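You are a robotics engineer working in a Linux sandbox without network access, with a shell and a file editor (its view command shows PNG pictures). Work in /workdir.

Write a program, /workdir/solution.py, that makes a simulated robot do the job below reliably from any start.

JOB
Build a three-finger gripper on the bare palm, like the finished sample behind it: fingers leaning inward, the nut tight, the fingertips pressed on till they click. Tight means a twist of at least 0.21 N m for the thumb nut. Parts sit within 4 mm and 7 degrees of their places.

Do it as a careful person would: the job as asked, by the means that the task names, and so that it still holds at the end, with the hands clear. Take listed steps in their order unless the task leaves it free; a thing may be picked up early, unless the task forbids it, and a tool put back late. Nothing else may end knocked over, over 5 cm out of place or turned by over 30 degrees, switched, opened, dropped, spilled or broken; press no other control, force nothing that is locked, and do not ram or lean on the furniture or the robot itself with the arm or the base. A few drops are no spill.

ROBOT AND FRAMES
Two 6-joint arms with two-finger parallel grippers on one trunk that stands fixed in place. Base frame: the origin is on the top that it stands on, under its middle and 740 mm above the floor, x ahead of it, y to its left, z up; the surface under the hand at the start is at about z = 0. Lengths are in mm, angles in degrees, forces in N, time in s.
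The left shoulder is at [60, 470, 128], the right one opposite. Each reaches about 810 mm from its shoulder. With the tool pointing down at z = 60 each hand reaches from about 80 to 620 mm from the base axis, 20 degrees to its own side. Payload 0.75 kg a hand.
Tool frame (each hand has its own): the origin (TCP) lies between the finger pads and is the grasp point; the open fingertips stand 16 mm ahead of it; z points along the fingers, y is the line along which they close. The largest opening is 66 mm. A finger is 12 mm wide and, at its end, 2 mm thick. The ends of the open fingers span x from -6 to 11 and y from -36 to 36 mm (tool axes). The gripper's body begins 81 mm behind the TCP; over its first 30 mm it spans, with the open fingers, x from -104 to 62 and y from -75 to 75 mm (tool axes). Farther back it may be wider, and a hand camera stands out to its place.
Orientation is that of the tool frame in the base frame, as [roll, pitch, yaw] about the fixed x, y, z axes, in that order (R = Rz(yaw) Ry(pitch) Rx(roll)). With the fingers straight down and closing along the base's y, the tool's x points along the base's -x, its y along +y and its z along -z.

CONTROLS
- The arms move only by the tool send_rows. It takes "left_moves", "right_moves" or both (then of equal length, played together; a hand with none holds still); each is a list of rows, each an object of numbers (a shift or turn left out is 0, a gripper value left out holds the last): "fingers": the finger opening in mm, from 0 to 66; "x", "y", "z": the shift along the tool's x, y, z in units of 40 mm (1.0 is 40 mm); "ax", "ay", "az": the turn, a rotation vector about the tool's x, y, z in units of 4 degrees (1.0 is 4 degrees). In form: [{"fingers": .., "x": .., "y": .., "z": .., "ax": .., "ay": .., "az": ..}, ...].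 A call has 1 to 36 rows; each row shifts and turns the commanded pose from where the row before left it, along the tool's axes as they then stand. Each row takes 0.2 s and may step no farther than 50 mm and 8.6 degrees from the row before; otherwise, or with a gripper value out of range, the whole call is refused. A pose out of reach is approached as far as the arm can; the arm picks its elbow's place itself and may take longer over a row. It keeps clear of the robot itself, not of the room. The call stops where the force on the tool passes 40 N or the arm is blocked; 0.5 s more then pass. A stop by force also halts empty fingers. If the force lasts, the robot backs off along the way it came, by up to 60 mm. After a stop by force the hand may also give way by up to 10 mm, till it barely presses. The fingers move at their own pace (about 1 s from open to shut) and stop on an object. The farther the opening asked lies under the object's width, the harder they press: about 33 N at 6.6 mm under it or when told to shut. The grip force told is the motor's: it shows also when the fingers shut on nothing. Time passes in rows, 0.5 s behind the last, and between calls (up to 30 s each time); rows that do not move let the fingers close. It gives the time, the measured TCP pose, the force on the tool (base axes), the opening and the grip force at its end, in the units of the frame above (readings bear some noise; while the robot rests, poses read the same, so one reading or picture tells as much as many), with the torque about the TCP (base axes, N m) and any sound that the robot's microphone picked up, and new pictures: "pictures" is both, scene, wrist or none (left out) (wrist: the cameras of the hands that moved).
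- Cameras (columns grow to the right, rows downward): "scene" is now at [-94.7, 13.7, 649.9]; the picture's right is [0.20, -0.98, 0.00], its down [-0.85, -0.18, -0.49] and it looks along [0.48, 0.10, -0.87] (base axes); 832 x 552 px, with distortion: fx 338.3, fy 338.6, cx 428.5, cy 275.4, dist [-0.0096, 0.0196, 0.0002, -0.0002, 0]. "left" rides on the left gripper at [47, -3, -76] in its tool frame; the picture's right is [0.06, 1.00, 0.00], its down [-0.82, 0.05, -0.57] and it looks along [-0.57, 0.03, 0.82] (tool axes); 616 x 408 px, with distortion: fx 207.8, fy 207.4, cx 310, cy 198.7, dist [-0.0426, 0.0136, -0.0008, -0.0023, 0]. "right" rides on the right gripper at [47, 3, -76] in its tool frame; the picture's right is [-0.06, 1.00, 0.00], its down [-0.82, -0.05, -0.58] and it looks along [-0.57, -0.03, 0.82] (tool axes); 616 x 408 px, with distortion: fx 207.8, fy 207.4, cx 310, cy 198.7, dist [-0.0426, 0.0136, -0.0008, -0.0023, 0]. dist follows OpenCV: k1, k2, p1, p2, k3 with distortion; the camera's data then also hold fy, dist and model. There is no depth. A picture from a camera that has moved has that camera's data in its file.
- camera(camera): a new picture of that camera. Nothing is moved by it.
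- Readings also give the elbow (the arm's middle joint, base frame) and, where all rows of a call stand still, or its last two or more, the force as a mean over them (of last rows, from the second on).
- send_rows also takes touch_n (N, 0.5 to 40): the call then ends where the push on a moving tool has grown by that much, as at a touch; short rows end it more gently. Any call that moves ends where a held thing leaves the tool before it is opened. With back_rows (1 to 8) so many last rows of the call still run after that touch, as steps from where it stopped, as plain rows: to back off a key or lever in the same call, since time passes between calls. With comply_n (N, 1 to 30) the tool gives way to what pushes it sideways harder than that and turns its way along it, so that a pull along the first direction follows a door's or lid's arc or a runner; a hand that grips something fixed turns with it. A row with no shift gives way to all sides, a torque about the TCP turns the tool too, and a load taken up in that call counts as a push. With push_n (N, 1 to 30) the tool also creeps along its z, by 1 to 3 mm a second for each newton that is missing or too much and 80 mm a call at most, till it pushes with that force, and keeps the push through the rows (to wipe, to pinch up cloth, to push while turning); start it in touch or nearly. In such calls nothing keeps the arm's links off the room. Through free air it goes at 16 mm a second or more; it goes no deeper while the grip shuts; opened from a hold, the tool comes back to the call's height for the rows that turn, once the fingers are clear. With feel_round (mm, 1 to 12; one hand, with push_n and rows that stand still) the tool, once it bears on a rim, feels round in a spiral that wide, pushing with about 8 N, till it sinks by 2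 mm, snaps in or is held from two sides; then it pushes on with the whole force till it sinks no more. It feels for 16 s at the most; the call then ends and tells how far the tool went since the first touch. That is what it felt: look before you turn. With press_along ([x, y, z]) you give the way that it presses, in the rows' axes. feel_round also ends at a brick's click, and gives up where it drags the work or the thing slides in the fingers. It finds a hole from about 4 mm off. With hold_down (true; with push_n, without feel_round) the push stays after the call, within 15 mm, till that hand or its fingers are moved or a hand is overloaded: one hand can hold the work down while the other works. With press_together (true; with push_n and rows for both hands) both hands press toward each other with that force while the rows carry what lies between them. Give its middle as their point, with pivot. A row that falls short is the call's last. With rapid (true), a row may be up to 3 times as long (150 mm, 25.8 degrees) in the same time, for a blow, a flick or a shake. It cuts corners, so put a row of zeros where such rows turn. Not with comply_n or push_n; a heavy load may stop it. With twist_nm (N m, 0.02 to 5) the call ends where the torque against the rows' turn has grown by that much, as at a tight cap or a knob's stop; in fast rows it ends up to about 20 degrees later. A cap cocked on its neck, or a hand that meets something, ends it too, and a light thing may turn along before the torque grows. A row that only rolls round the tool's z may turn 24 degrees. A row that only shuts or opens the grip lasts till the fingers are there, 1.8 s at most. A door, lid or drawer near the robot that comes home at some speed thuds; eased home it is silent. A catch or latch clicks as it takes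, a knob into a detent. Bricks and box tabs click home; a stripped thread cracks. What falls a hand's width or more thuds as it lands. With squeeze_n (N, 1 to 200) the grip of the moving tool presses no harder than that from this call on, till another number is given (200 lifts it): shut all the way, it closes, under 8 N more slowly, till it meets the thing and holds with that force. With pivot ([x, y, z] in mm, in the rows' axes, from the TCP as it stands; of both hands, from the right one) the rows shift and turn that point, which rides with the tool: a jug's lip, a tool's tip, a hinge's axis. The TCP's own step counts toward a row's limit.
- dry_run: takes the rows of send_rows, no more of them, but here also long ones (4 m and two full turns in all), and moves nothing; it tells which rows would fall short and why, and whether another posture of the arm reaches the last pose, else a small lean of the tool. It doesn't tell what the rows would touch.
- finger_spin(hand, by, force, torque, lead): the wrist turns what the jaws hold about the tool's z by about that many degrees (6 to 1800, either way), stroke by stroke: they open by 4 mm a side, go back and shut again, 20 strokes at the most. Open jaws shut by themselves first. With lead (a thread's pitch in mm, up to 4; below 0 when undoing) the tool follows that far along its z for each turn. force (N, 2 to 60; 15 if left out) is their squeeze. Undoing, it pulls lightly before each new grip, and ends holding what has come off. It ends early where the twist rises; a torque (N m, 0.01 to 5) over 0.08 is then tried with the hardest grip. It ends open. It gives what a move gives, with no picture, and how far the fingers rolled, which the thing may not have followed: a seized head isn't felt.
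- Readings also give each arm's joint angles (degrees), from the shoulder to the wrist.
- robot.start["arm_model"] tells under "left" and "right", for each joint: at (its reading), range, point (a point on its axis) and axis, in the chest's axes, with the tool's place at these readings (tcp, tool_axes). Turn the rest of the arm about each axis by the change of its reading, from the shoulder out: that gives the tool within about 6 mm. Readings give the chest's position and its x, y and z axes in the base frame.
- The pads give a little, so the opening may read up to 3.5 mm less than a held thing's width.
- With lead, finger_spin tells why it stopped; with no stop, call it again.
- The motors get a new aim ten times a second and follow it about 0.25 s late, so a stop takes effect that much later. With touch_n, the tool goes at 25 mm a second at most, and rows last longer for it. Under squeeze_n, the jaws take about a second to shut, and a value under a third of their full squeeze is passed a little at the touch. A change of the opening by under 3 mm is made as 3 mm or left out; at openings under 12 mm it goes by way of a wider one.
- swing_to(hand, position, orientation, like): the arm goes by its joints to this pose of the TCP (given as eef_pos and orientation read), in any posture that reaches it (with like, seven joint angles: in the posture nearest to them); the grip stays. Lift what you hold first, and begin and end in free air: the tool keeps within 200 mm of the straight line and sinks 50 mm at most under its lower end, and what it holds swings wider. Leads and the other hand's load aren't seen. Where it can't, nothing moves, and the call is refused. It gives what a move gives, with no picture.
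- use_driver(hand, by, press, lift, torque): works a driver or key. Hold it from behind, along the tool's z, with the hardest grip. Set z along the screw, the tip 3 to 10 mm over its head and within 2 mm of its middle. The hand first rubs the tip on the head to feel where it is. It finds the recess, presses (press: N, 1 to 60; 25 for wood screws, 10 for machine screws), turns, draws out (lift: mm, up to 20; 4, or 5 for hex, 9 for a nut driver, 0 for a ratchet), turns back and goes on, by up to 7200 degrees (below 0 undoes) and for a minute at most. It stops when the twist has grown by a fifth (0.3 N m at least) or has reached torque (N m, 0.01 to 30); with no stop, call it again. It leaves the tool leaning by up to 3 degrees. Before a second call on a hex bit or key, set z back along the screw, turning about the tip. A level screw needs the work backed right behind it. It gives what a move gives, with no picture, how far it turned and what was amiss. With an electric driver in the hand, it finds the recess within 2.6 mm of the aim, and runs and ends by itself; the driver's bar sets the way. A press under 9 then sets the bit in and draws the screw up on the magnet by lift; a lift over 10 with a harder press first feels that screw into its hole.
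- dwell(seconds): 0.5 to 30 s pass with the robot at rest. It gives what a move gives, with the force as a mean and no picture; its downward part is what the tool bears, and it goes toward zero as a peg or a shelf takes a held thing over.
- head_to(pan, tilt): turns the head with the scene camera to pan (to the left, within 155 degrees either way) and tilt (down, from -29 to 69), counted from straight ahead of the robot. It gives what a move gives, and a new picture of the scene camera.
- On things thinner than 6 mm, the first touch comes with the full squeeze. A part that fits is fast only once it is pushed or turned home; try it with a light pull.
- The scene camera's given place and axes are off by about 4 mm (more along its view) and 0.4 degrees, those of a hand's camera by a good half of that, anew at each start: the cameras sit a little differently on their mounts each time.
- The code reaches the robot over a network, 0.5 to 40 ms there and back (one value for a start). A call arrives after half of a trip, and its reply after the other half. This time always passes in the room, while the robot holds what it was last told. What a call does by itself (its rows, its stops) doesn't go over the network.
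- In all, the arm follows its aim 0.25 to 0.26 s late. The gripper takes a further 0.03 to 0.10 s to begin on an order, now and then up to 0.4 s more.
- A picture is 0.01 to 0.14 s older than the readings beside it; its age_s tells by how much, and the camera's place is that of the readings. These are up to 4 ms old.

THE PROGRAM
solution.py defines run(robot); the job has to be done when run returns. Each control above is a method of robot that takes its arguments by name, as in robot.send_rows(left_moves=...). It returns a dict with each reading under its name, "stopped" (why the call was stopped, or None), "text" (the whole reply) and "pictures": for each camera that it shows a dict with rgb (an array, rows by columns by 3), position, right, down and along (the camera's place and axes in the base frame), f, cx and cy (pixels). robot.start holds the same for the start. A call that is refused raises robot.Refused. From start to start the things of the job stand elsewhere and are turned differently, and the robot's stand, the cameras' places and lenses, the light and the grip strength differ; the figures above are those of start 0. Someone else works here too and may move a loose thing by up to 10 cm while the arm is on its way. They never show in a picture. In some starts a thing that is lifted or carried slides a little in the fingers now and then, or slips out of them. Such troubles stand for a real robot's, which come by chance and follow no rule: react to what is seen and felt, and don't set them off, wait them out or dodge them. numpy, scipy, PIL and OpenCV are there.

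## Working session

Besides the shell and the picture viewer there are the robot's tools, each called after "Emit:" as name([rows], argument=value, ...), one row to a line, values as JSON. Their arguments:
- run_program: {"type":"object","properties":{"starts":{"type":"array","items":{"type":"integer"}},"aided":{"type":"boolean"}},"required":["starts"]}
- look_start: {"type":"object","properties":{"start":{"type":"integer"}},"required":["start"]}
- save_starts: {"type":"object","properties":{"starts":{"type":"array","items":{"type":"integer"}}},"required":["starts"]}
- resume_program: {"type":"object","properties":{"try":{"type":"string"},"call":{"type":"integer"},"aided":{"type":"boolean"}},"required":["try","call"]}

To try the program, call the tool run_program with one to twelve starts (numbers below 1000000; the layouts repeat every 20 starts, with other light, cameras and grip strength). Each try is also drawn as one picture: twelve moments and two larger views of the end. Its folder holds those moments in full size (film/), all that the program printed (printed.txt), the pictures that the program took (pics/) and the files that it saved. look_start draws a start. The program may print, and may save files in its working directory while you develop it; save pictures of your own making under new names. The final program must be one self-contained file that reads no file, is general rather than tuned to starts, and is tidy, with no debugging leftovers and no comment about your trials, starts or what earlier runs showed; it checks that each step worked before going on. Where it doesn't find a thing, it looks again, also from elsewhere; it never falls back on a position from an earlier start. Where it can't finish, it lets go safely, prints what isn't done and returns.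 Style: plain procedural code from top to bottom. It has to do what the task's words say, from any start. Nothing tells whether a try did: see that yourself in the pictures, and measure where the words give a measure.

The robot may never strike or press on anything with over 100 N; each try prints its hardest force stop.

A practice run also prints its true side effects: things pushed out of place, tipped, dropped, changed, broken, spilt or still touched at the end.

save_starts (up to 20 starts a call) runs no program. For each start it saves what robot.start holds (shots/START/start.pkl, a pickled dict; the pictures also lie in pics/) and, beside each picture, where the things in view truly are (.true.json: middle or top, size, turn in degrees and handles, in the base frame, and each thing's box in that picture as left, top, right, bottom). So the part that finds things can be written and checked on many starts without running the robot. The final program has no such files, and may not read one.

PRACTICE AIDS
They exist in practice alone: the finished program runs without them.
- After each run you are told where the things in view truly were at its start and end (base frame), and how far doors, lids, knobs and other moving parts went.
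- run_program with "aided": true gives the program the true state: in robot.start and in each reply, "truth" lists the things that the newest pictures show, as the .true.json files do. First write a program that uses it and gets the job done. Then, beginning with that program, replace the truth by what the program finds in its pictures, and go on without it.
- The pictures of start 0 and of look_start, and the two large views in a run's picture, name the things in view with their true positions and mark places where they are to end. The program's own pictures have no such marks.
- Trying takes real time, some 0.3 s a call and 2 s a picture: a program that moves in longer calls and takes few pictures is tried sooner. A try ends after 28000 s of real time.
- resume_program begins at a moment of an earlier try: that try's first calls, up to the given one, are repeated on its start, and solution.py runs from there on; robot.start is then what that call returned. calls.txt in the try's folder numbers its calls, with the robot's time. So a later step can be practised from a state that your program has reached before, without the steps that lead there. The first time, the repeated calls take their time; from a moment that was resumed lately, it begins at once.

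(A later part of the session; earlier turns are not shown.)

```bash
cd /workdir && cat src/i_handle* src/k_job*
```

```text
# ---------------------------------------------------------------- taking and putting down

PADS = np.array([3.3, 0.0, 8.0])
JAW_END = np.array([3.3, 0.0, 16.5])
# How far and toward which side the hand may lean when it pushes a part along.
LEANS = [(0, 0), *itertools.product((22, 44), range(0, 360, 45))]
# How the hand may lean outward and sideways, and roll, for a look at a part.
VIEWPOINTS = [(20, 0, 0), (-5, 0, 0), (45, 0, 0), (20, 25, 0), (20, -25, 0), (10, 20, 80), (10, -20, -80)]


def shows(thing, fit):
    return fit.share + 0.4 * min(1, fit.cover / FILL[thing.kind]) > 0.78


def refute(cell, thing):
    cell.refuted[thing.kind].append(middle_of(thing))
    forget(cell, thing)
    raise Trouble(f"the {thing.kind} is not where it was seen")


def fit_hosted(cell, view, thing):
    """Fits a part that stands in the holder or in a seat, after its host."""
    if thing.on.kind != "holder":
        return track(cell, view, thing, (4, 4, 3, 3, 3, 4), 10)
    fit = track(cell, view, thing.on, (12, 12, 3, 1, 1, 4), 22, range(-8, 9, 4))
    if shows(thing.on, fit):
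        shift_all(cell, thing.on, fit.change)
    return track(cell, view, thing, (2, 2, 1, 2, 2, 3), 3)


def first_look(cell, arm, thing):
    """Finds a part from near by. One that may have fallen is tried in all the ways and places that it can lie."""
    view, fallen = wrist_view(arm), has_fallen(thing)
    both = Record(**{**vars(view), "earlier": thing.views[-3:] if fallen else []})
    if thing.on:
        fit = fit_hosted(cell, view, thing)
    else:
        yaws = (-20, -10, 0, 10, 20) if fallen or thing.shape.period else (0,)
        free = fallen and (thing.examined or not on_table(thing))
        fit = track(cell, both, thing, (6, 6, 5, 4, 4, 8) if free else (12, 12, 0.2, 0.7, 0.7, 8), 25, yaws)
        if thing.kind in LOOK_ALIKES:
            fit, askew = (fit_alike(both, thing.kind, fit.pose, all_but(cell, [thing]), way) for way in (free, True))
            askew.pose = askew.pose if free else at_rest(thing.kind, askew.pose)
            fit = askew if askew.amount > 1.3 * fit.amount else fit
    if fallen or fit.share < (0.45 if thing.on else 0.6):
        for other in search(both, thing.kind, without(cell.things, [thing]), 1, tops_for(cell, thing.kind)):
            better = other.share + other.support > fit.share + fit.support + 0.05 * (not fallen) or not shows(thing, fit)
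            if better and other.share > 0.55 and norm((other.pose - thing.pose)[:2, 3]) < 150:
                fit, thing.on = other, None
    if not shows(thing, fit):
        refute(cell, thing)
    sunk = max(0, -1 - lowest([(thing.shape, fit.pose)]))
    thing.pose, thing.examined = shift(z=sunk) @ fit.pose, True
    thing.views.append(view)


def approach(cell, carry):
    """Brings the open hand before the part and looks at it. Says whether the planned grasp still serves."""
    arm, thing, grasp = cell.arms[carry.side], carry.thing, carry.grasp
    thing.pose = carry.start
    set_jaws(arm, grasp.width + 20)
    travel(cell, arm, thing.pose @ grasp.pose @ shift(z=-STAND_OFF))
    first_look(cell, arm, thing)
    thing.pose = min(alike(thing.kind, thing.pose), key=lambda pose: norm(to_step(inv(carry.start) @ pose)[3:]))
    change = to_step(inv(carry.start) @ thing.pose)
    return (norm(change[:3]) < 30 and norm(change[3:]) < 30 and room_in_joints(arm, thing.pose @ grasp.pose) > 3
            and elbow_room(arm, grasp, thing.pose, 35, cloud_of(all_but(cell, [thing]))) > 0)


def seize(arm, thing, grasp):
    """Goes the last of the way to a part and shuts the jaws on it."""
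    goal, opening = thing.pose @ grasp.pose, arm.opening
    move_straight(arm, goal @ shift(z=-11))
    nudge(arm, goal @ shift(z=-5), PADS)
    nudge(arm, goal, PADS)
    settle(arm, goal, PADS, along=2.5, tries=2)
    if norm(miss_of(arm, goal, PADS)[:3]) > 8:
        raise Trouble(f"the {arm.side} hand does not get to the {thing.kind}")
    tool = tool_pose(arm)
    set_jaws(arm, 0)
    if not grasp.width - 6 < arm.opening < grasp.width + 3:
        shut = arm.opening
        set_jaws(arm, opening)
        move_straight(arm, tool @ shift(z=-STAND_OFF))
        raise Trouble(f"the jaws shut to {shut:.0f} mm on the {thing.kind}")
    arm.held, arm.grasp, arm.grip, arm.mishaps = thing, grasp, squared(inv(tool) @ thing.pose, grasp), 0
    thing.on = None


def pick(cell, carry):
    arm, thing, grasp = cell.arms[carry.side], carry.thing, carry.grasp
    arm.failed.append(thing.pose @ grasp.pose)
    thing.views.clear()
    move_straight(arm, thing.pose @ grasp.pose @ shift(z=-26))
    fit = track(cell, wrist_view(arm), thing, (2, 2, 2, 1.5, 1.5, 2) if has_fallen(thing) else (2, 2, 0.3, 0.7, 0.7, 2), 5)
    if not shows(thing, fit):
        refute(cell, thing)
    thing.pose = fit.pose
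    seize(arm, thing, grasp)
    arm.failed.pop()
    move_straight(arm, shift(z=35) @ thing.pose @ inv(arm.grip), 6)
    see_grip(arm, wrist_view(arm))


def squared(grip, grasp):
    """The pose of a part in the hand once the jaws have centred it and turned it square to them."""
    slip = to_step(grip @ grasp.pose)
    return from_step(slip * [1, 0, 1, 0, 1, 0]) @ inv(grasp.pose)


def see_grip(arm, view):
    """Corrects where the held part is in the hand, and hides it from further use of the picture."""
    thing, tool = arm.held, tool_pose(arm)
    pads, ray = tool @ shift(*PADS), arm.mount[:3, 2] * [1, 0, 1]
    fit = best_fit(view, [[(thing.shape, tool @ arm.grip)]], [], (1, 0.5, 1, 0.7, 2, 0.7), 3, tool)
    for pitches, depths in (([0], [0]), (range(-24, 25, 6), (0, -8, 8))):
        if fit.share < 0.7:
            guesses = [[(thing.shape, pads @ shift(*depth * ray) @ turn("y", pitch) @ inv(pads) @ tool @ arm.grip)]
                       for pitch in pitches for depth in depths]
            slipped = best_fit(view, guesses, [], (4, 0.5, 4, 0.7, 5, 0.7), 24, tool, keep=7)
            fit = slipped if slipped.share > fit.share + 0.07 else fit
    if fit.share < 0.35:
        raise Trouble(f"the {thing.kind} does not show in the hand")
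    arm.grip, thing.pose = inv(tool) @ fit.pose, fit.pose
    view.hand.append((thing.shape, thing.pose))


def let_go(arm, wider=14):
    """Opens the jaws by that much and draws them straight back."""
    thing = arm.held
    thing.pose = tool_pose(arm) @ arm.grip
    set_jaws(arm, arm.grasp.width + wider)
    arm.held = None
    move_straight(arm, tool_pose(arm) @ shift(z=-35), 8)
    return thing


def put_down(cell, arm, pose):
    travel(cell, arm, shift(z=25) @ pose @ inv(arm.grip))
    with contextlib.suppress(Trouble):
        see_grip(arm, wrist_view(arm))
    middle = place(arm.grip, arm.held.shape.middle)
    settle(arm, shift(z=6) @ pose @ inv(arm.grip), middle, across=3, along=2, tries=3)
    settle(arm, shift(z=-1) @ pose @ inv(arm.grip), middle, across=3, along=1.8, tries=2)
    thing = let_go(arm)
    thing.pose, thing.examined = at_rest(thing.kind, shift(*(thing.pose - pose)[:2, 3]) @ pose), False


def lay_down(cell, arm):
    """Puts what the hand holds on a free spot of the table."""
    carry = cheapest(tumbles(cell, arm.held, starts_of(cell, arm.held), -1))
    if carry.cost == np.inf:
        raise Trouble(f"there is no place for the {arm.held.kind}")
    put_down(cell, arm, carry.end)


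def examine(cell, thing):
    """Looks at a part from where the least of it is hidden and, if it isn't round, its profile shows."""
    points, others = place(thing.pose, thing.shape.skin), all_but(cell, [thing])

    def merit(arm, goal):
        eye = (goal @ arm.mount)[:3, 3]
        ray = middle_of(thing) - eye
        covered = np.mean(np.any([hidden(points, eye, *body, -2) for body in others], axis=0))
        return 0.6 * bool(thing.shape.period) * abs(ray @ thing.pose[:3, 1]) / norm(ray) - covered - norm(ray) / 600

    ways = [(arm, viewpoint(cell, arm, middle_of(thing), outward, sideways, roll))
            for arm in cell.arms.values() for outward, sideways, roll in VIEWPOINTS]
    ways = [(arm, goal) for arm, goal in ways if goal is not None]
    if not ways:
        forget(cell, thing)
        raise Trouble(f"the {thing.kind} is out of reach")
    arm, goal = max(ways, key=lambda way: merit(*way))
    clear_for(cell, arm)
    set_jaws(arm, 66)
    travel(cell, arm, goal)
    first_look(cell, arm, thing)


def shoves(cell, thing):
    """The ways to push a part along with shut jaws, each as the tool's poses, with its cost."""
    cloud = cloud_of(all_but(cell, [thing]))
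    cloud = cloud[norm(cloud - middle_of(thing), axis=1) < 330]
    own, middle = place(thing.pose, thing.shape.skin), middle_of(thing)
    for way in range(0, 360, 30):
        ahead = turn("z", way)[:3, 0]
        rooms = [gap(moved(bodies_of([thing]), shift(*length * ahead + 4 * UP)), cloud) for length in (0, 15, 30, 45, 60)]
        if min(rooms[1:]) < min(rooms[0], 3) - 2:
            continue
        start = middle - ahead * (((middle - own) @ ahead).max() + 14)
        start[2] = max(own[:, 2].min() + 8, middle[2] - 3)
        end = (middle + 60 * ahead)[:2]
        merit = (norm(cloud[:, :2] - end, axis=1) - cloud[:, 2] / 4).min(initial=60) - max(0, norm(end - [280, 0]) - 200) / 4
        for arm, (lean, side), roll in itertools.product(cell.arms.values(), LEANS, range(0, 360, 90)):
            tool = shift(*start) @ turn("z", side) @ turn("y", lean) @ turn("z", way - side + roll) @ DOWN @ shift(*-JAW_END)
            poses = [tool @ shift(z=-45)] + [shift(*length * ahead) @ tool for length in (0, 25, 50, 70)]
            if min(room_in_joints(arm, pose) for pose in poses) > 12:
                yield Record(arm=arm, poses=poses, cost=lean / 5 - merit, cloud=cloud)


def shove(cell, thing):
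    """Pushes a part that no grasp can take toward free room."""
    for way in sorted(shoves(cell, thing), key=lambda way: way.cost):
        arm, own = way.arm, place(thing.pose, thing.shape.skin)
        if (all(clearance(arm, joints(arm, pose), 0, way.cloud) > 3 for pose in way.poses)
                and all(clearance(arm, joints(arm, pose), 0, own) > 2 for pose in way.poses[:2])):
            clear_for(cell, arm)
            set_jaws(arm, 0)
            travel(cell, arm, way.poses[0])
            forget(cell, thing)
            settle(arm, way.poses[1], JAW_END, across=3, tries=2)
            move_straight(arm, way.poses[-1], 8)
            move_straight(arm, way.poses[-1] @ shift(z=-45), 8)
            raise Trouble(f"the {thing.kind} had to be pushed clear")
    raise Trouble(f"no grasp brings the {thing.kind} to its place")


# ---------------------------------------------------------------- the job

MOST_STEPS = 70
MOST_TROUBLES = 20


def make_cell(robot):
    cell = Record(robot=robot, arms={side: make_arm(robot, side) for side in ("left", "right")}, scene_error=np.eye(4))
    cell.things = [make_thing("mast", np.eye(4))] + [make_thing("base", shift(*arm.shoulder[:2])) for arm in cell.arms.values()]
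    cell.palm, cell.calibrated, cell.refuted = None, False, {kind: [] for kind in WANTED}
    return cell


def carry_one(cell, kind):
    """Mounts one part of that kind, or brings one nearer to being mounted. Fingers that lie need the most room and go first."""
    things = held_parts(cell) or [thing for thing in loose(cell, kind) if kind == "finger" and not thing.on] or loose(cell, kind)
    if not things:
        raise Trouble(f"no loose {kind} is in sight")
    for thing in without(things, held_parts(cell)):
        if has_fallen(thing) and not thing.examined:
            examine(cell, thing)
            return
    carry = plan(cell, things, open_seats(cell, things[0].kind))
    if carry.cost == np.inf:
        if held_parts(cell):
            raise Trouble(f"the {things[0].kind} can't go on as it is held")
        (shove if things[0].examined else examine)(cell, things[0])
        return
    arm = cell.arms[carry.side]
    clear_for(cell, arm)
    if not arm.held:
        if not approach(cell, carry):
            return
        pick(cell, carry)
    if carry.seat:
        mount(cell, carry)
    else:
        put_down(cell, arm, carry.end)


def next_step(cell):
    """Does the first thing that is not yet done. Returns False when there is none."""
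    for kind in ORDER:
        for thing in mounted(cell, kind):
            if kind in ("nut", "tip") and not thing.fast and not held_parts(cell):
                (tighten if kind == "nut" else press_home)(cell, thing)
                return True
        if open_seats(cell, kind):
            carry_one(cell, kind)
            return True
    return False


def inspect(cell):
    """Looks the gripper over with a hand's camera: what sits in its seats, what is gone, what lies loose on the palm."""
    arm = min(cell.arms.values(), key=lambda arm: norm(arm.shoulder - cell.palm.pose[:3, 3]) + 1000 * bool(arm.held))
    clear_for(cell, arm)
    set_jaws(arm, 66)
    views, lost = [], missing(cell, "finger") or missing(cell, "tip")
    unseen = [(SHAPES["sample"], cell.palm.pose @ shift(z=-40))] if lost and mounted(cell, "nut") else []
    for outward, sideways, roll in ((10, 0, 0), (-10, 0, -90), (0, 0, 110)):
        goal = viewpoint(cell, arm, place(cell.palm.pose, PALM_TOP * UP), outward, sideways, roll, unseen)
        if goal is not None:
            travel(cell, arm, goal, unseen)
            views.append(wrist_view(arm))
            see_host(cell, views[-1], cell.palm)
            views[-1].palm = cell.palm.pose
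    for view in views:
        change = cell.palm.pose @ inv(view.palm)
        view.pose, view.back, view.hand = change @ view.pose, view.back @ inv(change), moved(view.hand, change)
    for kind in ORDER if views else ():
        for thing in mounted(cell, kind):
            bare = len(with_load(cell, thing)) == 1 and not (kind in ("knuckle", "plate") and mounted(cell, "nut"))
            if bare and not (kind == "nut" and thing.fast):
                fits = [fit_seat(cell, view, thing, seat_of(thing)) for view in views]
                thing.fast = thing.fast and any(fit.home for fit in fits)
                if not any(fit.sits for fit in fits):
                    forget(cell, thing)
        for seat in open_seats(cell, kind) if missing(cell, kind) else ():
            thing = make_thing(kind, None)
            fit = max((fit_seat(cell, view, thing, seat) for view in views), key=lambda fit: fit.shows + fit.share)
            if fit.shows and fit.share > 0.55 and missing(cell, kind):
                cell.things.append(thing)
                thing.pose = fit.pose
                if fit.sits:
                    take_as_seated(thing, seat, fit)
        for view in views:
            fits = search(view, kind, cell.things, missing(cell, kind), tops_for(cell, kind)) if missing(cell, kind) else []
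            cell.things += [make_thing(kind, fit.pose, views=[view]) for fit in fits if fit.share > 0.5]
    park(cell, arm)


def back_off(cell):
    """Gets both hands away from the work; what is still held stays held."""
    for arm in cell.arms.values():
        play(arm, [{}])
        if arm.held and abs(arm.opening - arm.grasp.width) > 6:
            forget(cell, arm.held)
            arm.held = None
        if not arm.held and 4 < arm.opening < 38:
            set_jaws(arm, arm.opening + 10)
        if tool_pose(arm)[2, 3] < 230:
            move_joints(arm, [raised(arm, arm.q + arm.bias, 45)], 8)


def take_stock(cell):
    """Finds out where everything is, at the start and after a trouble."""
    back_off(cell)
    survey(cell)
    if not cell.calibrated:
        calibrate(cell)
    for arm in cell.arms.values():
        arm.mishaps += 1
        if arm.held and arm.mishaps > 1:
            lay_down(cell, arm)
            park(cell, arm)
    if any(missing(cell, kind) or mounted(cell, kind) for kind in ORDER):
        inspect(cell)
        look_around(cell)
    for kind in WANTED:
        if missing(cell, kind):
            cell.refuted[kind].clear()


def build(cell):
    """Works through the job, taking stock anew after each trouble."""
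    troubles, upset = 0, True
    for _ in range(MOST_STEPS):
        try:
            if upset:
                take_stock(cell)
                upset = False
            if not next_step(cell):
                inspect(cell)
                if not next_step(cell):
                    return
        except (Trouble, cell.robot.Refused) as trouble:
            print("Trouble:", trouble)
            troubles, upset = troubles + 1, True
            if troubles > MOST_TROUBLES:
                return


def stand_clear(cell):
    """Puts on the table what is still held and takes both hands away."""
    for _ in range(3):
        try:
            back_off(cell)
            for arm in sorted(cell.arms.values(), key=lambda arm: bool(arm.held)):
                if arm.held:
                    lay_down(cell, arm)
                park(cell, arm)
            return
        except (Trouble, cell.robot.Refused) as trouble:
            print("Trouble:", trouble)


def report(cell):
    undone = []
    for kind in ORDER:
        done = [thing for thing in mounted(cell, kind) if thing.fast or kind not in ("nut", "tip")] if cell.palm else []
        if len(done) < WANTED[kind]:
            undone.append(f"{kind} ({len(done)} of {WANTED[kind]} done)")
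    print("Not done: " + ", ".join(undone) if undone else "The gripper is built.")


def run(robot):
    cell = make_cell(robot)
    build(cell)
    stand_clear(cell)
    report(cell)
```

```bash
cd /workdir && cat src/j_mount*
```

```text
# ---------------------------------------------------------------- mounting

def see_host(cell, view, host, turned=2.0):
    """Corrects the pose of what stands on the table under the host, and of the host on it, which may be turned that far."""
    root = host
    while root.on:
        root = root.on
    fit = track(cell, view, root, (3, 3, 2, 1, 1, turned), 5)
    for reach, yaws in ((8, range(-9, 10, 3)), (40, range(-32, 33, 4))):
        if fit.share < 0.65:
            fit = max(fit, track(cell, view, root, (reach, reach, 2, 1, 1, 3), reach, yaws), key=lambda fit: fit.share)
    if fit.share < 0.45:
        raise Trouble(f"the {root.kind} is not where it was seen")
    shift_all(cell, root, fit.change)
    doubt = (0.7, 0.7, 0.5, 0.4, 0.4, turned / 2)
    fit = fit_edges(view, bodies_of([host]), all_but(cell, [host]), shift(*middle_of(host)), doubt)
    if fit.share > 0.5:
        shift_all(cell, host, fit.change)


def over_seat(carry, height):
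    """The tool's pose that holds the part in line with its seat, that high over it."""
    return shift(*carry.aside, height) @ seat_pose(carry.seat) @ carry.spin @ inv(carry.arm.grip)


def offset_from_seat(carry):
    return (tool_pose(carry.arm) @ carry.arm.grip - seat_pose(carry.seat))[:3, 3]


def check_way_up(arm, view):
    """A round part that was taken the wrong way up shows far more edges when it is fitted that way."""
    thing, tool = arm.held, tool_pose(arm)
    fit, other = (best_fit(view, [[(thing.shape, tool @ arm.grip @ change)]], [], (3, 0.5, 3, 0.7, 4, 0.7), 10, tool)
                  for change in LOOK_ALIKES[thing.kind])
    if other.share > 0.65 and other.amount > 1.4 * fit.amount:
        thing.pose, arm.grasp = min(itertools.product(alike(thing.kind, other.pose), GRASPS[thing.kind]),
                                    key=lambda pair: norm(to_step(inv(tool) @ pair[0] @ pair[1].pose)))
        arm.grip = inv(tool) @ thing.pose
        raise Trouble(f"the {thing.kind} is held upside down")


def see_both(cell, carry, turned):
    view = wrist_view(carry.arm)
    if carry.seat.kind in ("nut", "tip"):
        check_way_up(carry.arm, view)
    see_grip(carry.arm, view)
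    see_host(cell, view, carry.seat.host, turned)


def lower(carry, height):
    nudge(carry.arm, over_seat(carry, height), carry.arm.grip[:3, 3])
    return offset_from_seat(carry)[2]


def line_up(cell, carry, aside):
    """Brings the held part down to just over its seat in steady steps, which the joints follow best.

    From low down the part hides its seat, so that look hardly tells how the host is turned.
    """
    arm, entry = carry.arm, carry.seat.entry
    carry.aside = aside
    if offset_from_seat(carry)[2] < entry + 20:
        move_straight(arm, shift(z=entry + 26 - offset_from_seat(carry)[2]) @ tool_pose(arm), 8)
    see_both(cell, carry, 2)
    move_straight(arm, over_seat(carry, entry + 26))
    move_straight(arm, over_seat(carry, entry + 17))
    for _ in range(3):
        if offset_from_seat(carry)[2] > entry + 10:
            lower(carry, max(entry + 7, offset_from_seat(carry)[2] - 6))
    see_both(cell, carry, 0.15)
    lower(carry, entry + 3)
    if norm(offset_from_seat(carry)[:2] - aside) > 0.8:
        lower(carry, min(offset_from_seat(carry)[2], entry + 3) - 1)


def enter(cell, carry, depth):
    """Lowers the held part that far into or onto its seat.

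    On the rim it is shifted under a light push; if that fails, it is lifted and lined up anew, at last a little aside.
    The height at which it met the rim tells how far the camera misjudges its distance.
    """
    arm, entry, misjudged = carry.arm, carry.seat.entry, np.zeros(2)
    for aside in ((0, 0), (0, 0), (0, 0), (1, 0), (-0.5, 0.9), (-0.5, -0.9)):
        line_up(cell, carry, misjudged + aside)
        free, touches = min(arm.force[2], 3), 0
        for _ in range(8):
            push = arm.force[2] - free
            touches += push > 4
            if push > 14 or touches > 3:
                break
            if lower(carry, offset_from_seat(carry)[2] - np.clip(4.5 - 0.7 * push, -1, 4.5)) < entry - depth:
                return
        ray = tool_pose(arm)[:3, :3] @ (arm.grip[:3, 3] - arm.mount[:3, 3])
        misjudged = 0.7 * np.clip(offset_from_seat(carry)[2] - entry, -3, 3) * ray[:2] / min(ray[2], -0.6 * norm(ray))
    raise Trouble(f"the {carry.seat.kind} does not go in")


def sink(carry):
    """Lowers a part that has entered till it bears on its seat."""
    for _ in range(10):
        height = lower(carry, max(offset_from_seat(carry)[2] - 6, -4))
        if height < 0 or carry.arm.force[2] > (6 if height < 2 else 14):
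            break


def fit_seat(cell, view, thing, seat):
    """Looks for the part in its seat, else at any height over it; says whether it shows there and whether it sits in it."""
    for heights in ([0], range(0, int(seat.entry) + 1, 3)):
        guesses = [[(thing.shape, seat_pose(seat) @ shift(z=height))] for height in heights]
        fit = best_fit(view, guesses, all_but(cell, [thing]), (0.5, 0.5, 1.5, 1, 1, 2), 3, keep=4)
        fit.off = to_step(inv(seat_pose(seat)) @ fit.pose)
        inside = silhouette(view, [(thing.shape, fit.pose)]) > silhouette(view, view.hand, 1)
        fit.cover = view.colours[thing.shape.colour][inside].sum() / (inside.sum() + 30)
        fit.shows = fit.share > 0.42 and fit.cover > 0.25 and norm(fit.off[:2]) < 4
        fit.sits = fit.shows and (thing.kind in ("nut", "tip") or fit.off[2] < 4.5 and norm(fit.off[3:5]) < 5)
        fit.home = fit.sits and fit.share > 0.8 and fit.off[2] < 3
        if fit.sits and fit.share > 0.68:
            break
    return fit


def take_as_seated(thing, seat, fit):
    thing.pose, thing.on = seat_pose(seat) @ from_step(fit.off * [0.5, 0.5, 0, 0, 0, 0.5]), seat.host


def check_seated(cell, arm, thing, seat):
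    """Makes sure from a picture that the part sits in its seat; only then does it count as mounted."""
    view = wrist_view(arm)
    see_host(cell, view, seat.host)
    fit = fit_seat(cell, view, thing, seat)
    if not fit.sits:
        forget(cell, thing)
        raise Trouble(f"the {thing.kind} does not sit in its seat")
    take_as_seated(thing, seat, fit)


def mount(cell, carry):
    arm, seat = cell.arms[carry.side], carry.seat
    carry.arm, carry.spin, carry.aside = arm, inv(seat_pose(seat)) @ carry.end, np.zeros(2)
    travel(cell, arm, over_seat(carry, seat.entry + 26))
    if seat.kind == "tip":
        press_on(cell, carry)
        return
    enter(cell, carry, 4 if seat.kind == "nut" else 5)
    if seat.kind != "nut":
        sink(carry)
    check_seated(cell, arm, let_go(arm), seat)


# ---------------------------------------------------------------- the tips

FIRM = 22.0


def push_tip(carry, rim):
    """Pushes the held tip down till it clicks, and eases off. Above the rim's height it pushes lightly, lest the tip cocks.

    Returns its offset from the seat and the push at the end.
    """
    arm = carry.arm
    sag, arm.clicked = joints(arm, arm.aim) - arm.q - arm.slack, False
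    with contextlib.suppress(Trouble):
        for _ in range(24):
            height = offset_from_seat(carry)[2]
            if arm.clicked or height < -3 or arm.force[2] > (6.5 if height > rim else FIRM):
                break
            lower(carry, height - (3 if height > rim else 4))
    offset, push = offset_from_seat(carry), arm.force[2]
    shift_command(arm, arm.q + sag - joints(arm, arm.aim))
    return offset, push


def likeliest_aside(misses):
    """Where best to aim after the tip has met the peg's rim at these offsets."""
    spots = np.mgrid[-4:4.1:0.25, -4:4.1:0.25].reshape(2, -1).T
    odds = np.exp(-(spots ** 2).sum(1) / 2.5)
    for miss in misses:
        odds *= 0.03 + ramp(norm(spots - miss[:2], axis=1), 0.7, 2)
    return max(spots, key=lambda aim: odds[norm(spots - aim, axis=1) < 1.4].sum())


def leave_tip(cell, carry, push):
    """Lets go of a tip on its peg. It is fast if it has clicked, or shows right home after a firm push.

    The jaws open farther than the finger can sway, as rubber may cling to one of them.
    """
    arm, seat = carry.arm, carry.seat
    tip = let_go(arm, 34)
    tip.pose, tip.on, tip.squeezed = seat_pose(seat), seat.host, tool_pose(arm)[:3, 1]
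    view = wrist_view(arm)
    see_host(cell, view, seat.host)
    fit = fit_seat(cell, view, tip, seat)
    if fit.cover < 0.2:
        forget(cell, tip)
        raise Trouble("the tip has not stayed on its peg")
    tip.fast = (arm.clicked and fit.sits) or (push > FIRM and fit.home)


def press_on(cell, carry):
    """Presses the held tip onto its peg. From the peg's rim it hops aside, too low to draw the finger out if it was on."""
    line_up(cell, carry, np.zeros(2))
    misses = []
    for least in np.linspace(7, 8, 8):
        rim = np.clip(max((miss[2] for miss in misses), default=0) - 2, least, 10)
        offset, push = push_tip(carry, rim)
        if not carry.arm.clicked and push < 4:
            raise Trouble("the tip meets no peg")
        if carry.arm.clicked or offset[2] <= rim:
            leave_tip(cell, carry, push)
            return
        misses.append(offset)
        carry.aside = likeliest_aside(misses)
        for hop in (7, 3):
            lower(carry, offset[2] + hop)
    raise Trouble("the tip does not go onto its peg")


def press_home(cell, tip):
    """A tip that is not home may sit cocked. The jaws square it, across the line in which they last held it, and push."""
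    seat, carries = seat_of(tip), []
    for pose in alike("tip", tip.pose):
        here = holds(cell, tip, [pose], 35)
        carries.append(best_carry(tip, here, here, seat))
        if here:
            carries[-1].cost += 25 * ((pose @ carries[-1].grasp.pose)[:3, 1] @ tip.squeezed) ** 2
    carry = cheapest(carries)
    if carry.cost == np.inf:
        raise Trouble("no hand reaches the tip")
    arm = carry.arm = cell.arms[carry.side]
    carry.spin, carry.aside = inv(seat_pose(seat)) @ carry.end, np.zeros(2)
    clear_for(cell, arm)
    set_jaws(arm, 56)
    travel(cell, arm, carry.end @ carry.grasp.pose @ shift(z=-STAND_OFF))
    see_host(cell, wrist_view(arm), seat.host)
    tip.pose = shift(z=3) @ seat_pose(seat) @ carry.spin
    move_straight(arm, tip.pose @ carry.grasp.pose @ shift(z=-26))
    try:
        seize(arm, tip, carry.grasp)
    except Trouble:
        forget(cell, tip)
        raise
    leave_tip(cell, carry, push_tip(carry, np.inf)[1])
    if not tip.fast:
        raise Trouble("the tip does not go home on its peg")


# ---------------------------------------------------------------- the nut

PITCH = 1.25
SWEEP = 140
TIGHT = 0.21
# The wrist's own friction adds about this much to a reading of its twist.
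WRIST_DRAG = 0.04
# The TCP's height over the nut's foot at which only the jaws' flat ends hold it. Deeper in, it works its way out.
NUT_REACH = 21.5
# Told to shoulder and elbow, this bears down on the nut with some newtons, which keeps the palm from turning along.
BEAR_DOWN = np.array([0, 1.5, 0.65, 0, 0, 0])


def over_stud(cell, arm, height):
    """The tool's pose, pointing down, with its last joint at zero, that high over the nut's seat."""
    spot = place(cell.palm.pose, (0, 0, PALM_TOP + 22 + height))
    return shift(*spot) @ turn("z", heading(spot - arm.shoulder)) @ DOWN


def see_nut(cell, arm, nut):
    """How high over its seat the nut is on the stud."""
    view, seat = wrist_view(arm), shift(z=PALM_TOP + 22)
    see_host(cell, view, cell.palm)
    guesses = [[(nut.shape, cell.palm.pose @ seat @ shift(z=height))] for height in range(0, 16, 3)]
    fit = best_fit(view, guesses, all_but(cell, [nut]), (0.3, 0.3, 2, 0.5, 0.5, 1), 2)
    if fit.share < 0.4 or fit.cover < 0.5:
        forget(cell, nut)
        raise Trouble("the nut is not on the stud")
    height = (fit.pose - cell.palm.pose @ seat)[2, 3]
    nut.pose = cell.palm.pose @ seat @ shift(z=height)
    return height


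def centre_on_nut(cell, arm, height):
    """Sets the open jaws round the nut, with the wrist's last axis on the stud's and no joint about to slip."""
    for over in (25, 14):
        move_straight(arm, over_stud(cell, arm, height + NUT_REACH + over))
    for over in (7, 1):
        nudge(arm, over_stud(cell, arm, height + NUT_REACH + over), np.zeros(3))
    settle(arm, over_stud(cell, arm, height + NUT_REACH), across=1.0, along=2.5, tries=2)
    shift_command(arm, -arm.slack)


def centred(cell, arm, height):
    miss = miss_of(arm, over_stud(cell, arm, height + NUT_REACH), np.zeros(3))
    return norm(miss[:2]) < 3 and abs(miss[2]) < 4.5


def is_tight(twists):
    """Judged by the three highest twists felt, with some to spare unless many tries have got no more."""
    snug = sorted(twist for twist in twists if twist > 0.1)
    return len(snug) > 2 and np.mean(snug[-3:]) > TIGHT + (0.05 if len(snug) < 20 else 0.01)


def stroke(cell, arm, height, twists):
    """Turns the nut on by one sweep of the wrist, in short steps near the plate, and notes the twists felt."""
    roll(arm, -SWEEP - arm.q[5])
    set_jaws(arm, 0)
    if not 24 < arm.opening < 32:
        raise Trouble(f"the jaws shut to {arm.opening:.0f} mm on the nut")
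    shift_command(arm, BEAR_DOWN)
    for _ in range(30):
        if is_tight(twists) or arm.q[5] > SWEEP - 10 or not centred(cell, arm, height):
            break
        snug = twists[-1] > 0.07 or max(twists) > 0.15
        roll(arm, 4 if snug else min(20 if height < 3 else 70, SWEEP - arm.q[5]))
        twists.append(arm.twist - WRIST_DRAG)
    shift_command(arm, -BEAR_DOWN)
    set_jaws(arm, 42)


def tighten(cell, nut):
    """Runs the nut down its thread and tightens it."""
    arm = min(cell.arms.values(), key=lambda arm: norm(arm.shoulder - nut.pose[:3, 3]))
    clear_for(cell, arm)
    set_jaws(arm, 42)
    travel(cell, arm, over_stud(cell, arm, 56))
    height, twists = see_nut(cell, arm, nut), [0.0]
    for _ in range(14):
        centre_on_nut(cell, arm, height)
        for _ in range(3):
            if not is_tight(twists) and centred(cell, arm, height):
                stroke(cell, arm, height, twists)
                height = max(0, height - PITCH * SWEEP / 180)
        roll(arm, -arm.q[5])
        move_straight(arm, over_stud(cell, arm, 56), 8)
        height = see_nut(cell, arm, nut)
        twists = twists if height < 3 else [0.0]
        nut.fast = is_tight(twists)
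        if nut.fast:
            return
    raise Trouble("the nut does not get tight")
```

```bash
cd /workdir && cat src/b_shapes* src/g_seats* src/h_grasps*
```

```text
# ---------------------------------------------------------------- shapes

def block(x0, x1, half_y, z0, z1):
    corners = ((x0, -half_y), (x1, -half_y), (x1, half_y), (x0, half_y))
    return np.array([[x, y, z] for z in (z0, z1) for x, y in corners], float)


def ring(radius, z, count=24, x=0.0):
    """Edge samples round a level circle. A sample is a point and the piece of edge that it stands for."""
    a = np.linspace(0, 2 * np.pi, count, endpoint=False)
    spokes = radius * np.c_[np.cos(a), np.sin(a), 0 * a]
    return np.c_[spokes + [x, 0, z], np.cross([0, 0, a[1]], spokes)]


def lathe(*profile, x=0.0):
    """Corners of a convex round body with the profile (radius, z), ..."""
    return np.vstack([ring(radius, z, 20, x)[:, :3] for radius, z in profile])


def line(a, b, spacing=2.5):
    """Edge samples along a straight edge."""
    a, b = np.array(a, float), np.array(b, float)
    count = max(1, int(norm(b - a) / spacing))
    along = (np.arange(count)[:, None] + 1) / (count + 1)
    return np.c_[a + along * (b - a), np.tile((b - a) / count, (count, 1))]


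def outline(corners, spacing=2.5):
    return np.vstack([line(a, b, spacing) for a, b in zip(corners, np.roll(corners, -1, axis=0))])


def prism_edges(corners, spacing=2.5):
    low, high = np.split(corners, 2)
    return np.vstack([outline(low, spacing), outline(high, spacing)] + [line(a, b, spacing) for a, b in zip(low, high)])


def place_edges(pose, edges):
    return np.c_[place(pose, edges[:, :3]), edges[:, 3:] @ pose[:3, :3].T]


def planes_of(corners):
    return np.unique(np.round(ConvexHull(corners).equations, 5), axis=0)


def make_shape(solids, edges=(), rounds=(), marks=(), domes=(), spacing=5.0, colour=None, sides=(), period=360):
    """A body made of convex solids.

    Rounds are upright cylinders (radius, z0, z1, x) whose flanks show as edges. Marks are a face's normal and
    the edges in that face. Domes are rounded upper rims (radius, z, rounding), which show only in outline.
    Sides are the directions that can point down when the body has fallen over. Turned by the period about its z,
    it looks the same.
    """
    planes = [planes_of(solid) for solid in solids]
    skin = list(solids)
    for solid, faces in zip(solids, planes):
        axes = [np.linspace(a, b, int((b - a) / spacing) + 2) for a, b in zip(solid.min(0), solid.max(0))]
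        grid = np.stack(np.meshgrid(*axes), -1).reshape(-1, 3)
        depth = (grid @ faces[:, :3].T + faces[:, 3]).max(1)
        skin.append(grid[(depth < 0.01) & (depth > -0.8 * spacing)])
    corners = np.vstack(solids)
    middle = (corners.min(0) + corners.max(0)) / 2
    rests = []
    for down in ((0, 0, -1), *sides):
        rest = turn("y", angle_between(down, -UP)) @ turn("z", -heading(down))
        rests.append(shift(*-place(rest, middle)[:2], -place(rest, corners)[:, 2].min()) @ rest)
    return Record(solids=solids, planes=planes, edges=np.vstack([np.zeros((0, 6)), *edges]), rounds=rounds, marks=marks,
                  domes=domes, skin=np.vstack(skin), corners=corners, middle=middle, colour=colour, rests=rests, period=period,
                  radius=norm(corners - middle, axis=1).max())


PALM_TOP = 58.0
STUD_TOP = 96.0
PEG_X = -12.0
BLADE = shift(-5.4, 0, 54) @ turn("y", -10.4)
# Turned end for end or round its length, a part may look nearly the same.
LOOK_ALIKES = {"finger": [BLADE @ turn("y", end) @ turn("z", side) @ inv(BLADE) for end in (0, 180) for side in (0, 90, 180, 270)],
               "tip": [np.eye(4), shift(z=27) @ turn("x", 180)],
               "nut": [np.eye(4), shift(z=20) @ turn("x", 180)]}


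def palm_shape():
    half = [(19.2, 8.05), (35.3, 8.05), (35.3, 13.1), (61.7, 13.1)]
    pocket = [[x, -y, PALM_TOP] for x, y in half] + [[x, y, PALM_TOP] for x, y in half[::-1]]
    edges = [ring(69, PALM_TOP, 110), ring(69, PALM_TOP - 11.5, 40)]
    edges += [outline(place(turn("z", a), pocket), 3.2) for a in (0, 120, 240)]
    solids = [lathe((69, 38), (69, PALM_TOP)), lathe((52, 0), (52, 38)), lathe((4, PALM_TOP), (4, STUD_TOP))]
    return make_shape(solids, edges, [(4, PALM_TOP, STUD_TOP - 2, 0)], spacing=7, colour="grey", period=120)


def knuckle_shape():
    body, toe = block(-11.85, 11.85, 11.8, 0.2, 37.8), block(-27.9, -11, 6.8, 0.2, 11.3)
    toe_edges = prism_edges(toe)
    edges = [prism_edges(body), toe_edges[toe_edges[:, 0] < -13], outline(block(-7.8, 7.8, 5.9, 0, 37.8)[4:], 2)]
    sides = [(0, 1, 0), (0, -1, 0), (1, 0, 0), (-26.5, 0, 16.1), (0, 0, 1)]
    return make_shape([body, toe], edges, colour="blue", sides=sides)


def finger_shape():
    def ends(z, inset=0.0):
        rise = max(0.0, z - 24.8) / 65.4
        return -12.2 - 6.7 * rise + inset, 12.2 - 17.3 * rise - inset

    def face(y, heights, inset=0.0):
        return [[ends(z, inset)[0], y, z] for z in heights] + [[ends(z, inset)[1], y, z] for z in heights[::-1]]

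    half = 9.0
    tenon, foot = block(-6.7, 6.7, 4.5, 0, 19), block(*ends(18), half, 18, 24.8)
    blade = np.array(face(-half, (24.8, 89.2)) + face(half, (24.8, 89.2)))
    tenon_edges = prism_edges(tenon)
    edges = [tenon_edges[tenon_edges[:, 2] < 17], ring(3.3, 98, 12, PEG_X), ring(4.3, 96.7, 12, PEG_X)]
    edges += [outline(np.array(face(y, (18, 24.8, 89.2))), 3) for y in (-half, half)]
    edges += [line([x, -half, z], [x, half, z]) for z in (18, 89.2) for x in ends(z)]
    windows = [((0, y, 0), np.vstack([outline(np.array(face(y, (z, z + 7.45), 2.8)), 4) for z in 25.4 + 10.55 * np.arange(5)]))
               for y in (-half, half)]
    sides = [(0, 1, 0), (0, -1, 0), (65.4, 0, 17.3), (-72.2, 0, -6.7)]
    peg = lathe((4.3, 89), (4.3, 96.7), (3.3, 98), x=PEG_X)
    return make_shape([tenon, foot, blade, peg], edges, [(4.3, 89.2, 96.7, PEG_X)], windows, colour="orange", sides=sides)


SHAPES = {
    "palm": palm_shape(),
    "knuckle": knuckle_shape(),
    "finger": finger_shape(),
    "plate": make_shape([lathe((29, 0), (29, 5.4)), lathe((11.9, 5), (11.9, 22))],
                        [ring(29, 5.4, 60), ring(11.9, 22, 28), ring(11.9, 5.4, 28), ring(4.6, 22, 16), ring(29, 0, 30)],
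                        [(11.9, 5.4, 22, 0)], colour="white", sides=[(0, 0, 1), (16.6, 0, 17.1)], period=0),
    "nut": make_shape([lathe((14.8, 5), (14.8, 15)), lathe((7.5, 0), (7.5, 6))],
                      [ring(14.8, 15, 40), ring(14.8, 5, 40), ring(4.9, 15, 16), ring(7.5, 0, 20)],
                      [(14.8, 5, 15, 0), (7.5, 0, 5, 0)], [(-UP, ring(7.5, 5, 20)), (-UP, ring(4.1, 0, 16))],
                      colour="brass", sides=[(0, 0, 1), (1, 0, 0)], period=0),
    "tip": make_shape([lathe((11, 0), (11, 22), (9.6, 25.1), (6, 26.7))], [ring(11, 0.5, 40)], [(11, 0.5, 22, 0)],
                      [(-UP, ring(5, 0, 20))], [(11, 26.5, 4.6)], colour="black", sides=[(1, 0, 0), (0, 0, 1)], period=0),
    "holder": make_shape([block(-85, 85, 28, 0, 24)], [prism_edges(block(-85, 85, 28, 0, 24), 6)], spacing=8,
                         colour="laden", period=180),
    "stand": make_shape([block(-88, 88, 88, 0, 40)], [prism_edges(block(-88, 88, 88, 0, 40), 8)], spacing=12,
                        colour="wood", period=0),
    "sample": make_shape([lathe((54, 40), (54, 78)), lathe((71, 78), (71, 100), (52, 228))], spacing=10),
    "base": make_shape([lathe((118, 0), (118, 20)), lathe((72, 0), (72, 160)), block(-290, 0, 62, 0, 70)], spacing=20),
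    "mast": make_shape([lathe((55, 0), (55, 48)), block(-42, 42, 38, 48, 108),
                        place(shift(z=90) @ turn("y", -24), block(-24, 24, 22, 0, 520))], spacing=12),
}

# One jaw, with y counted outward from its gripping face; its mirror image; and the rest of the hand.
JAW = np.array([[x, y, z] for z, xs, ys in ((16.5, (-1.6, 8.2), (0, 2.2)), (-14, (-12.5, 14.5), (1.5, 15)),
                                            (-44, (-25, 28), (4, 27)), (-81, (-24, 26), (6, 27)))
                for x in xs for y in ys], float)
JAW_EDGES = np.vstack([line((8.2, 0, 16), (-1.6, 0, 16), 1.5), line((-2.5, 0.25, 13.5), (-19, 4.8, -32), 2),
                       line((8.5, 2.8, 14.5), (13.7, 13.8, -11.3), 2)])
JAWS = {side: make_shape([JAW * [1, side, 1]], [JAW_EDGES * [1, side, 1, 1, side, 1]], spacing=8) for side in (1, -1)}
HAND = make_shape([block(-30, 30, 78, -125, -81), block(-106, 0, 26, -135, -81), block(20, 64, 12, -95, -64),
                   block(-35, 35, 35, -225, -110)], spacing=15)




# ---------------------------------------------------------------- seats

def make_seats(cell, kind, places):
    """Those of the places that are free. Each is a host, a pose in it, and the height at which a part enters."""
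    seats = [Record(kind=kind, host=host, offset=offset, entry=entry) for host, offset, entry in places]
    parts = [part for part in of_kind(cell, kind) if part.on]
    return [seat for seat in seats if all(norm((part.pose - seat_pose(seat))[:3, 3]) > 15 for part in parts)]


def seat_pose(seat):
    return seat.host.pose @ seat.offset


def seat_of(thing):
    """The seat that a mounted part has."""
    return Record(kind=thing.kind, host=thing.on, offset=inv(thing.on.pose) @ thing.pose, entry=12)


def open_seats(cell, kind):
    """The free seats of the gripper for that kind of part."""
    places = {"knuckle": [(cell.palm, turn("z", yaw) @ shift(48.5, 0, PALM_TOP - 12), 12) for yaw in (0, 120, 240)],
              "plate": [(cell.palm, shift(z=PALM_TOP), STUD_TOP - PALM_TOP)],
              "nut": [(cell.palm, shift(z=PALM_TOP + 22), STUD_TOP - PALM_TOP - 22)],
              "finger": [(knuckle, shift(z=20), 18) for knuckle in mounted(cell, "knuckle")],
              "tip": [(finger, shift(PEG_X, 0, 89), 9) for finger in mounted(cell, "finger")]}
    return make_seats(cell, kind, places[kind])


def open_slots(cell):
    return make_seats(cell, "finger", [(holder, slot @ turn("z", way), 18)
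                                       for holder in of_kind(cell, "holder") for slot in SLOTS for way in (0, 180)])


# ---------------------------------------------------------------- choosing grasps

# Where the jaws can take each part: a frame in the part whose y is the closing line, the part's width there,
# how far the jaws' ends may reach past that line (best first), and how much worse that place is than the best.
GRIPS = {
    "knuckle": [(shift(z=28), 24.0, (8.5, 6), 0), (shift(z=28) @ turn("z", 90), 24.2, (8.5, 6), 0)],
    "finger": [(shift(-6, 0, 56), 18.0, (8.5, 5), 0),
               (shift(-5, 0, 50) @ turn("y", -10.3) @ turn("z", 90), 20.0, (8.5, 5), 1),
               (shift(z=23) @ turn("z", 90), 24.4, (5,), 6)],
    "plate": [(shift(z=15.5), 23.8, (6.5,), 0), (shift(z=2.7), 58.0, (6,), 6)],
    "nut": [(shift(z=10.5), 29.6, (7,), 0), (shift(z=8.5), 29.6, (3,), 3)],
    "tip": [(shift(z=14), 22.0, (8.5, 6), 0)],
}
STAND_OFF = 55


def grasps_of(kind):
    """The ways to hold a part: each with the tool's pose in the part's frame."""
    shape, grasps = SHAPES[kind], []
    for frame, width, depths, cost in GRIPS[kind]:
        for depth, pitch, flip in itertools.product(depths, range(-165 if shape.period else 0, 181, 15), (0, 180)):
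            pose = frame @ turn("y", pitch) @ DOWN @ turn("z", flip) @ shift(-3.3, 0, depth - 16.5)
            if gap([(HAND, pose)] + jaws_at(pose, width + 8), shape.skin) > 1:
                grasps.append(Record(number=len(grasps), pose=pose, width=width, pitch=pitch, cost=cost + (depths[0] - depth) / 2))
    return grasps


GRASPS = {kind: grasps_of(kind) for kind in GRIPS}


def strain(arm, grasp, pose, rise):
    """How awkward it is for the arm to hold a part at that pose and to lift it; infinite where it can't."""
    tool = pose @ grasp.pose
    if tool[2, 2] > -0.45 or abs(tool[2, 1]) > 0.3:
        return np.inf
    room = min(room_in_joints(arm, each) for each in (tool, shift(z=rise) @ tool, tool @ shift(z=-STAND_OFF)))
    if room < 6:
        return np.inf
    q, steps = joints(arm, tool), [to_step(inv(failed) @ tool) for failed in arm.failed]
    failures = sum(norm(step[:3]) < 20 and norm(step[3:]) < 25 for step in steps)
    cost = (angle_between(tool[:3, 2], -UP) / 28) ** 2 + (max(0, 32 - room) / 14) ** 2 + abs(q[3]) / 90 + abs(q[5]) / 150
    return cost + 4 * failures if failures < 2 else np.inf


def elbow_room(arm, grasp, pose, rise, cloud):
    tool = pose @ grasp.pose
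    stops = (tool, tool @ shift(z=-25), tool @ shift(z=-STAND_OFF), shift(z=rise) @ tool)
    return min(clearance(arm, joints(arm, each), grasp.width + 14, cloud) for each in stops)


def best_hold(arm, grasp, poses, rise, cloud):
    """Of several poses of a part, the best for this grasp, and its cost."""
    best = Record(cost=np.inf, pose=None)
    for cost, pose in sorted(((strain(arm, grasp, pose, rise), pose) for pose in poses), key=lambda pair: pair[0]):
        if cost >= best.cost:
            break
        room = elbow_room(arm, grasp, pose, rise, cloud)
        cost += max(0, 8 - room) / 4
        if room > 1.5 and cost < best.cost:
            best = Record(cost=cost, pose=pose)
    return best


def holds(cell, thing, poses, rise, among=None):
    """For each arm and grasp that can hold the thing in one of these poses: the best such pose and its cost."""
    found, cloud = {}, cloud_of(all_but(cell, [thing]))
    cloud = cloud[norm(cloud - poses[0][:3, 3], axis=1) < 330]
    for side, number in sorted(among or itertools.product(cell.arms, range(len(GRASPS[thing.kind])))):
        hold = best_hold(cell.arms[side], GRASPS[thing.kind][number], poses, rise, cloud)
        if hold.pose is not None:
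            found[side, number] = hold
    return found


def best_carry(thing, starts, ends, seat=None, extra=0.0):
    """The cheapest arm and grasp that serve at both ends."""
    grasps = GRASPS[thing.kind]
    return cheapest(Record(thing=thing, side=side, grasp=grasps[number], seat=seat, start=start.pose, end=ends[side, number].pose,
                           cost=start.cost + 1.5 * ends[side, number].cost + grasps[number].cost + extra)
                    for (side, number), start in starts.items() if (side, number) in ends)


def free_spots(cell, thing):
    """Places on the table between the arms with room round them, best first."""
    cloud = cloud_of(all_but(cell, [thing]))[:, :2]
    spots = []
    for x, y in itertools.product(range(120, 421, 20), range(-200, 201, 20)):
        room = norm(cloud - [x, y], axis=1).min() - thing.shape.radius
        far = max(norm(arm.shoulder[:2] - [x, y]) for arm in cell.arms.values())
        if room > 25:
            spots.append((far - 4 * min(room, 60), np.array([x, y])))
    chosen = []
    for _, spot in sorted(spots, key=lambda pair: pair[0]):
        if all(norm(spot - other) > 70 for other in chosen):
            chosen.append(spot)
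    return chosen[:4]


def cheapest(carries):
    return min(carries, key=lambda carry: carry.cost, default=Record(cost=np.inf))


def starts_of(cell, thing):
    """The holds in which the thing can be taken, or the one in which it is held."""
    for side, arm in cell.arms.items():
        if arm.held is thing:
            return {(side, arm.grasp.number): Record(cost=0.0, pose=thing.pose)}
    return holds(cell, thing, alike(thing.kind, thing.pose), 35)


def ends_at(cell, thing, seat):
    return holds(cell, thing, alike(seat.kind, seat_pose(seat)), seat.entry + 25)


def plan(cell, things, seats):
    """The best next carry: one of the things to one of the seats, else to a place where it can be taken better.

    Such a place is a free spot of the table or, for a finger that lies, a slot of the holder.
    """
    starts = [(thing, starts_of(cell, thing)) for thing in things]
    ends = [(seat, ends_at(cell, things[0], seat)) for seat in seats]
    best = cheapest(best_carry(thing, start, end, seat) for thing, start in starts for seat, end in ends)
    if best.cost > 9 and things[0].kind == "finger":
        slots = [(seat, ends_at(cell, things[0], seat)) for seat in open_slots(cell) if things[0].on is None]
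        best = cheapest([best, *moves_between_seats(cell, starts, ends),
                         *(best_carry(thing, start, end, seat, 8) for thing, start in starts for seat, end in slots)])
        ends += [(seat, {key: Record(cost=hold.cost + 5, pose=hold.pose) for key, hold in end.items()}) for seat, end in slots]
    for thing, start in starts:
        if best.cost > 8.5 and start:
            best = detour(cell, thing, start, [end for _, end in ends], best)
    if best.cost == np.inf:
        best = cheapest(carry for thing, start in starts for carry in tumbles(cell, thing, start, thing.pose[2, 2] + 0.4))
    return best


def moves_between_seats(cell, starts, ends):
    """A finger can move on from a seat that is easier to fill."""
    for finger in () if held_parts(cell) else mounted(cell, "finger"):
        here = starts_of(cell, finger)
        refill = cheapest(best_carry(thing, start, here) for thing, start in starts).cost
        yield from (best_carry(finger, here, end, seat, refill + 3) for seat, end in ends)


def detour(cell, thing, start, ends, best):
    """A carry to a place on the table from which the thing can go on, if that beats the best so far."""
    useful = set().union(*ends)
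    for spot, rest in itertools.product(free_spots(cell, thing), thing.shape.rests[thing.kind == "finger":]):
        for yaw in range(0, 360, 45) if thing.shape.period or abs(rest[2, 2]) < 0.99 else [0]:
            poses = alike(thing.kind, shift(*spot) @ turn("z", yaw) @ rest)
            there = holds(cell, thing, poses, 35, start)
            if useful and best_carry(thing, start, there).cost + 3 < best.cost:
                between = holds(cell, thing, poses, 35, useful)
                onward = cheapest(best_carry(thing, between, end) for end in ends).cost
                best = cheapest([best, best_carry(thing, start, there, None, onward + 3)])
            if best.cost < 8.5:
                return best
    return best


def tumbles(cell, thing, start, upright):
    """Carries that end just over the table, steady or not, with the thing's z pointing up by at least that much."""
    cloud, spots = cloud_of(all_but(cell, [thing])), free_spots(cell, thing)[:2]
    for (side, number), lean in itertools.product(start, range(-60, 61, 15)):
        grasp, tool = GRASPS[thing.kind][number], turn("y", lean) @ DOWN
        pose = tool @ inv(grasp.pose)
        foot = lowest([(thing.shape, pose)])
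        lift = max(-foot, 6 - lowest([(HAND, tool), *jaws_at(tool, grasp.width)]))
        if pose[2, 2] >= upright and lift + foot < 40:
            poses = [shift(*spot, lift) @ turn("z", yaw) @ pose for spot in spots for yaw in range(0, 360, 45)]
            end = best_hold(cell.arms[side], grasp, poses, 35, cloud)
            yield best_carry(thing, start, {(side, number): end}, None, 40 * (1 - pose[2, 2]) + (lift + foot) / 3)
```

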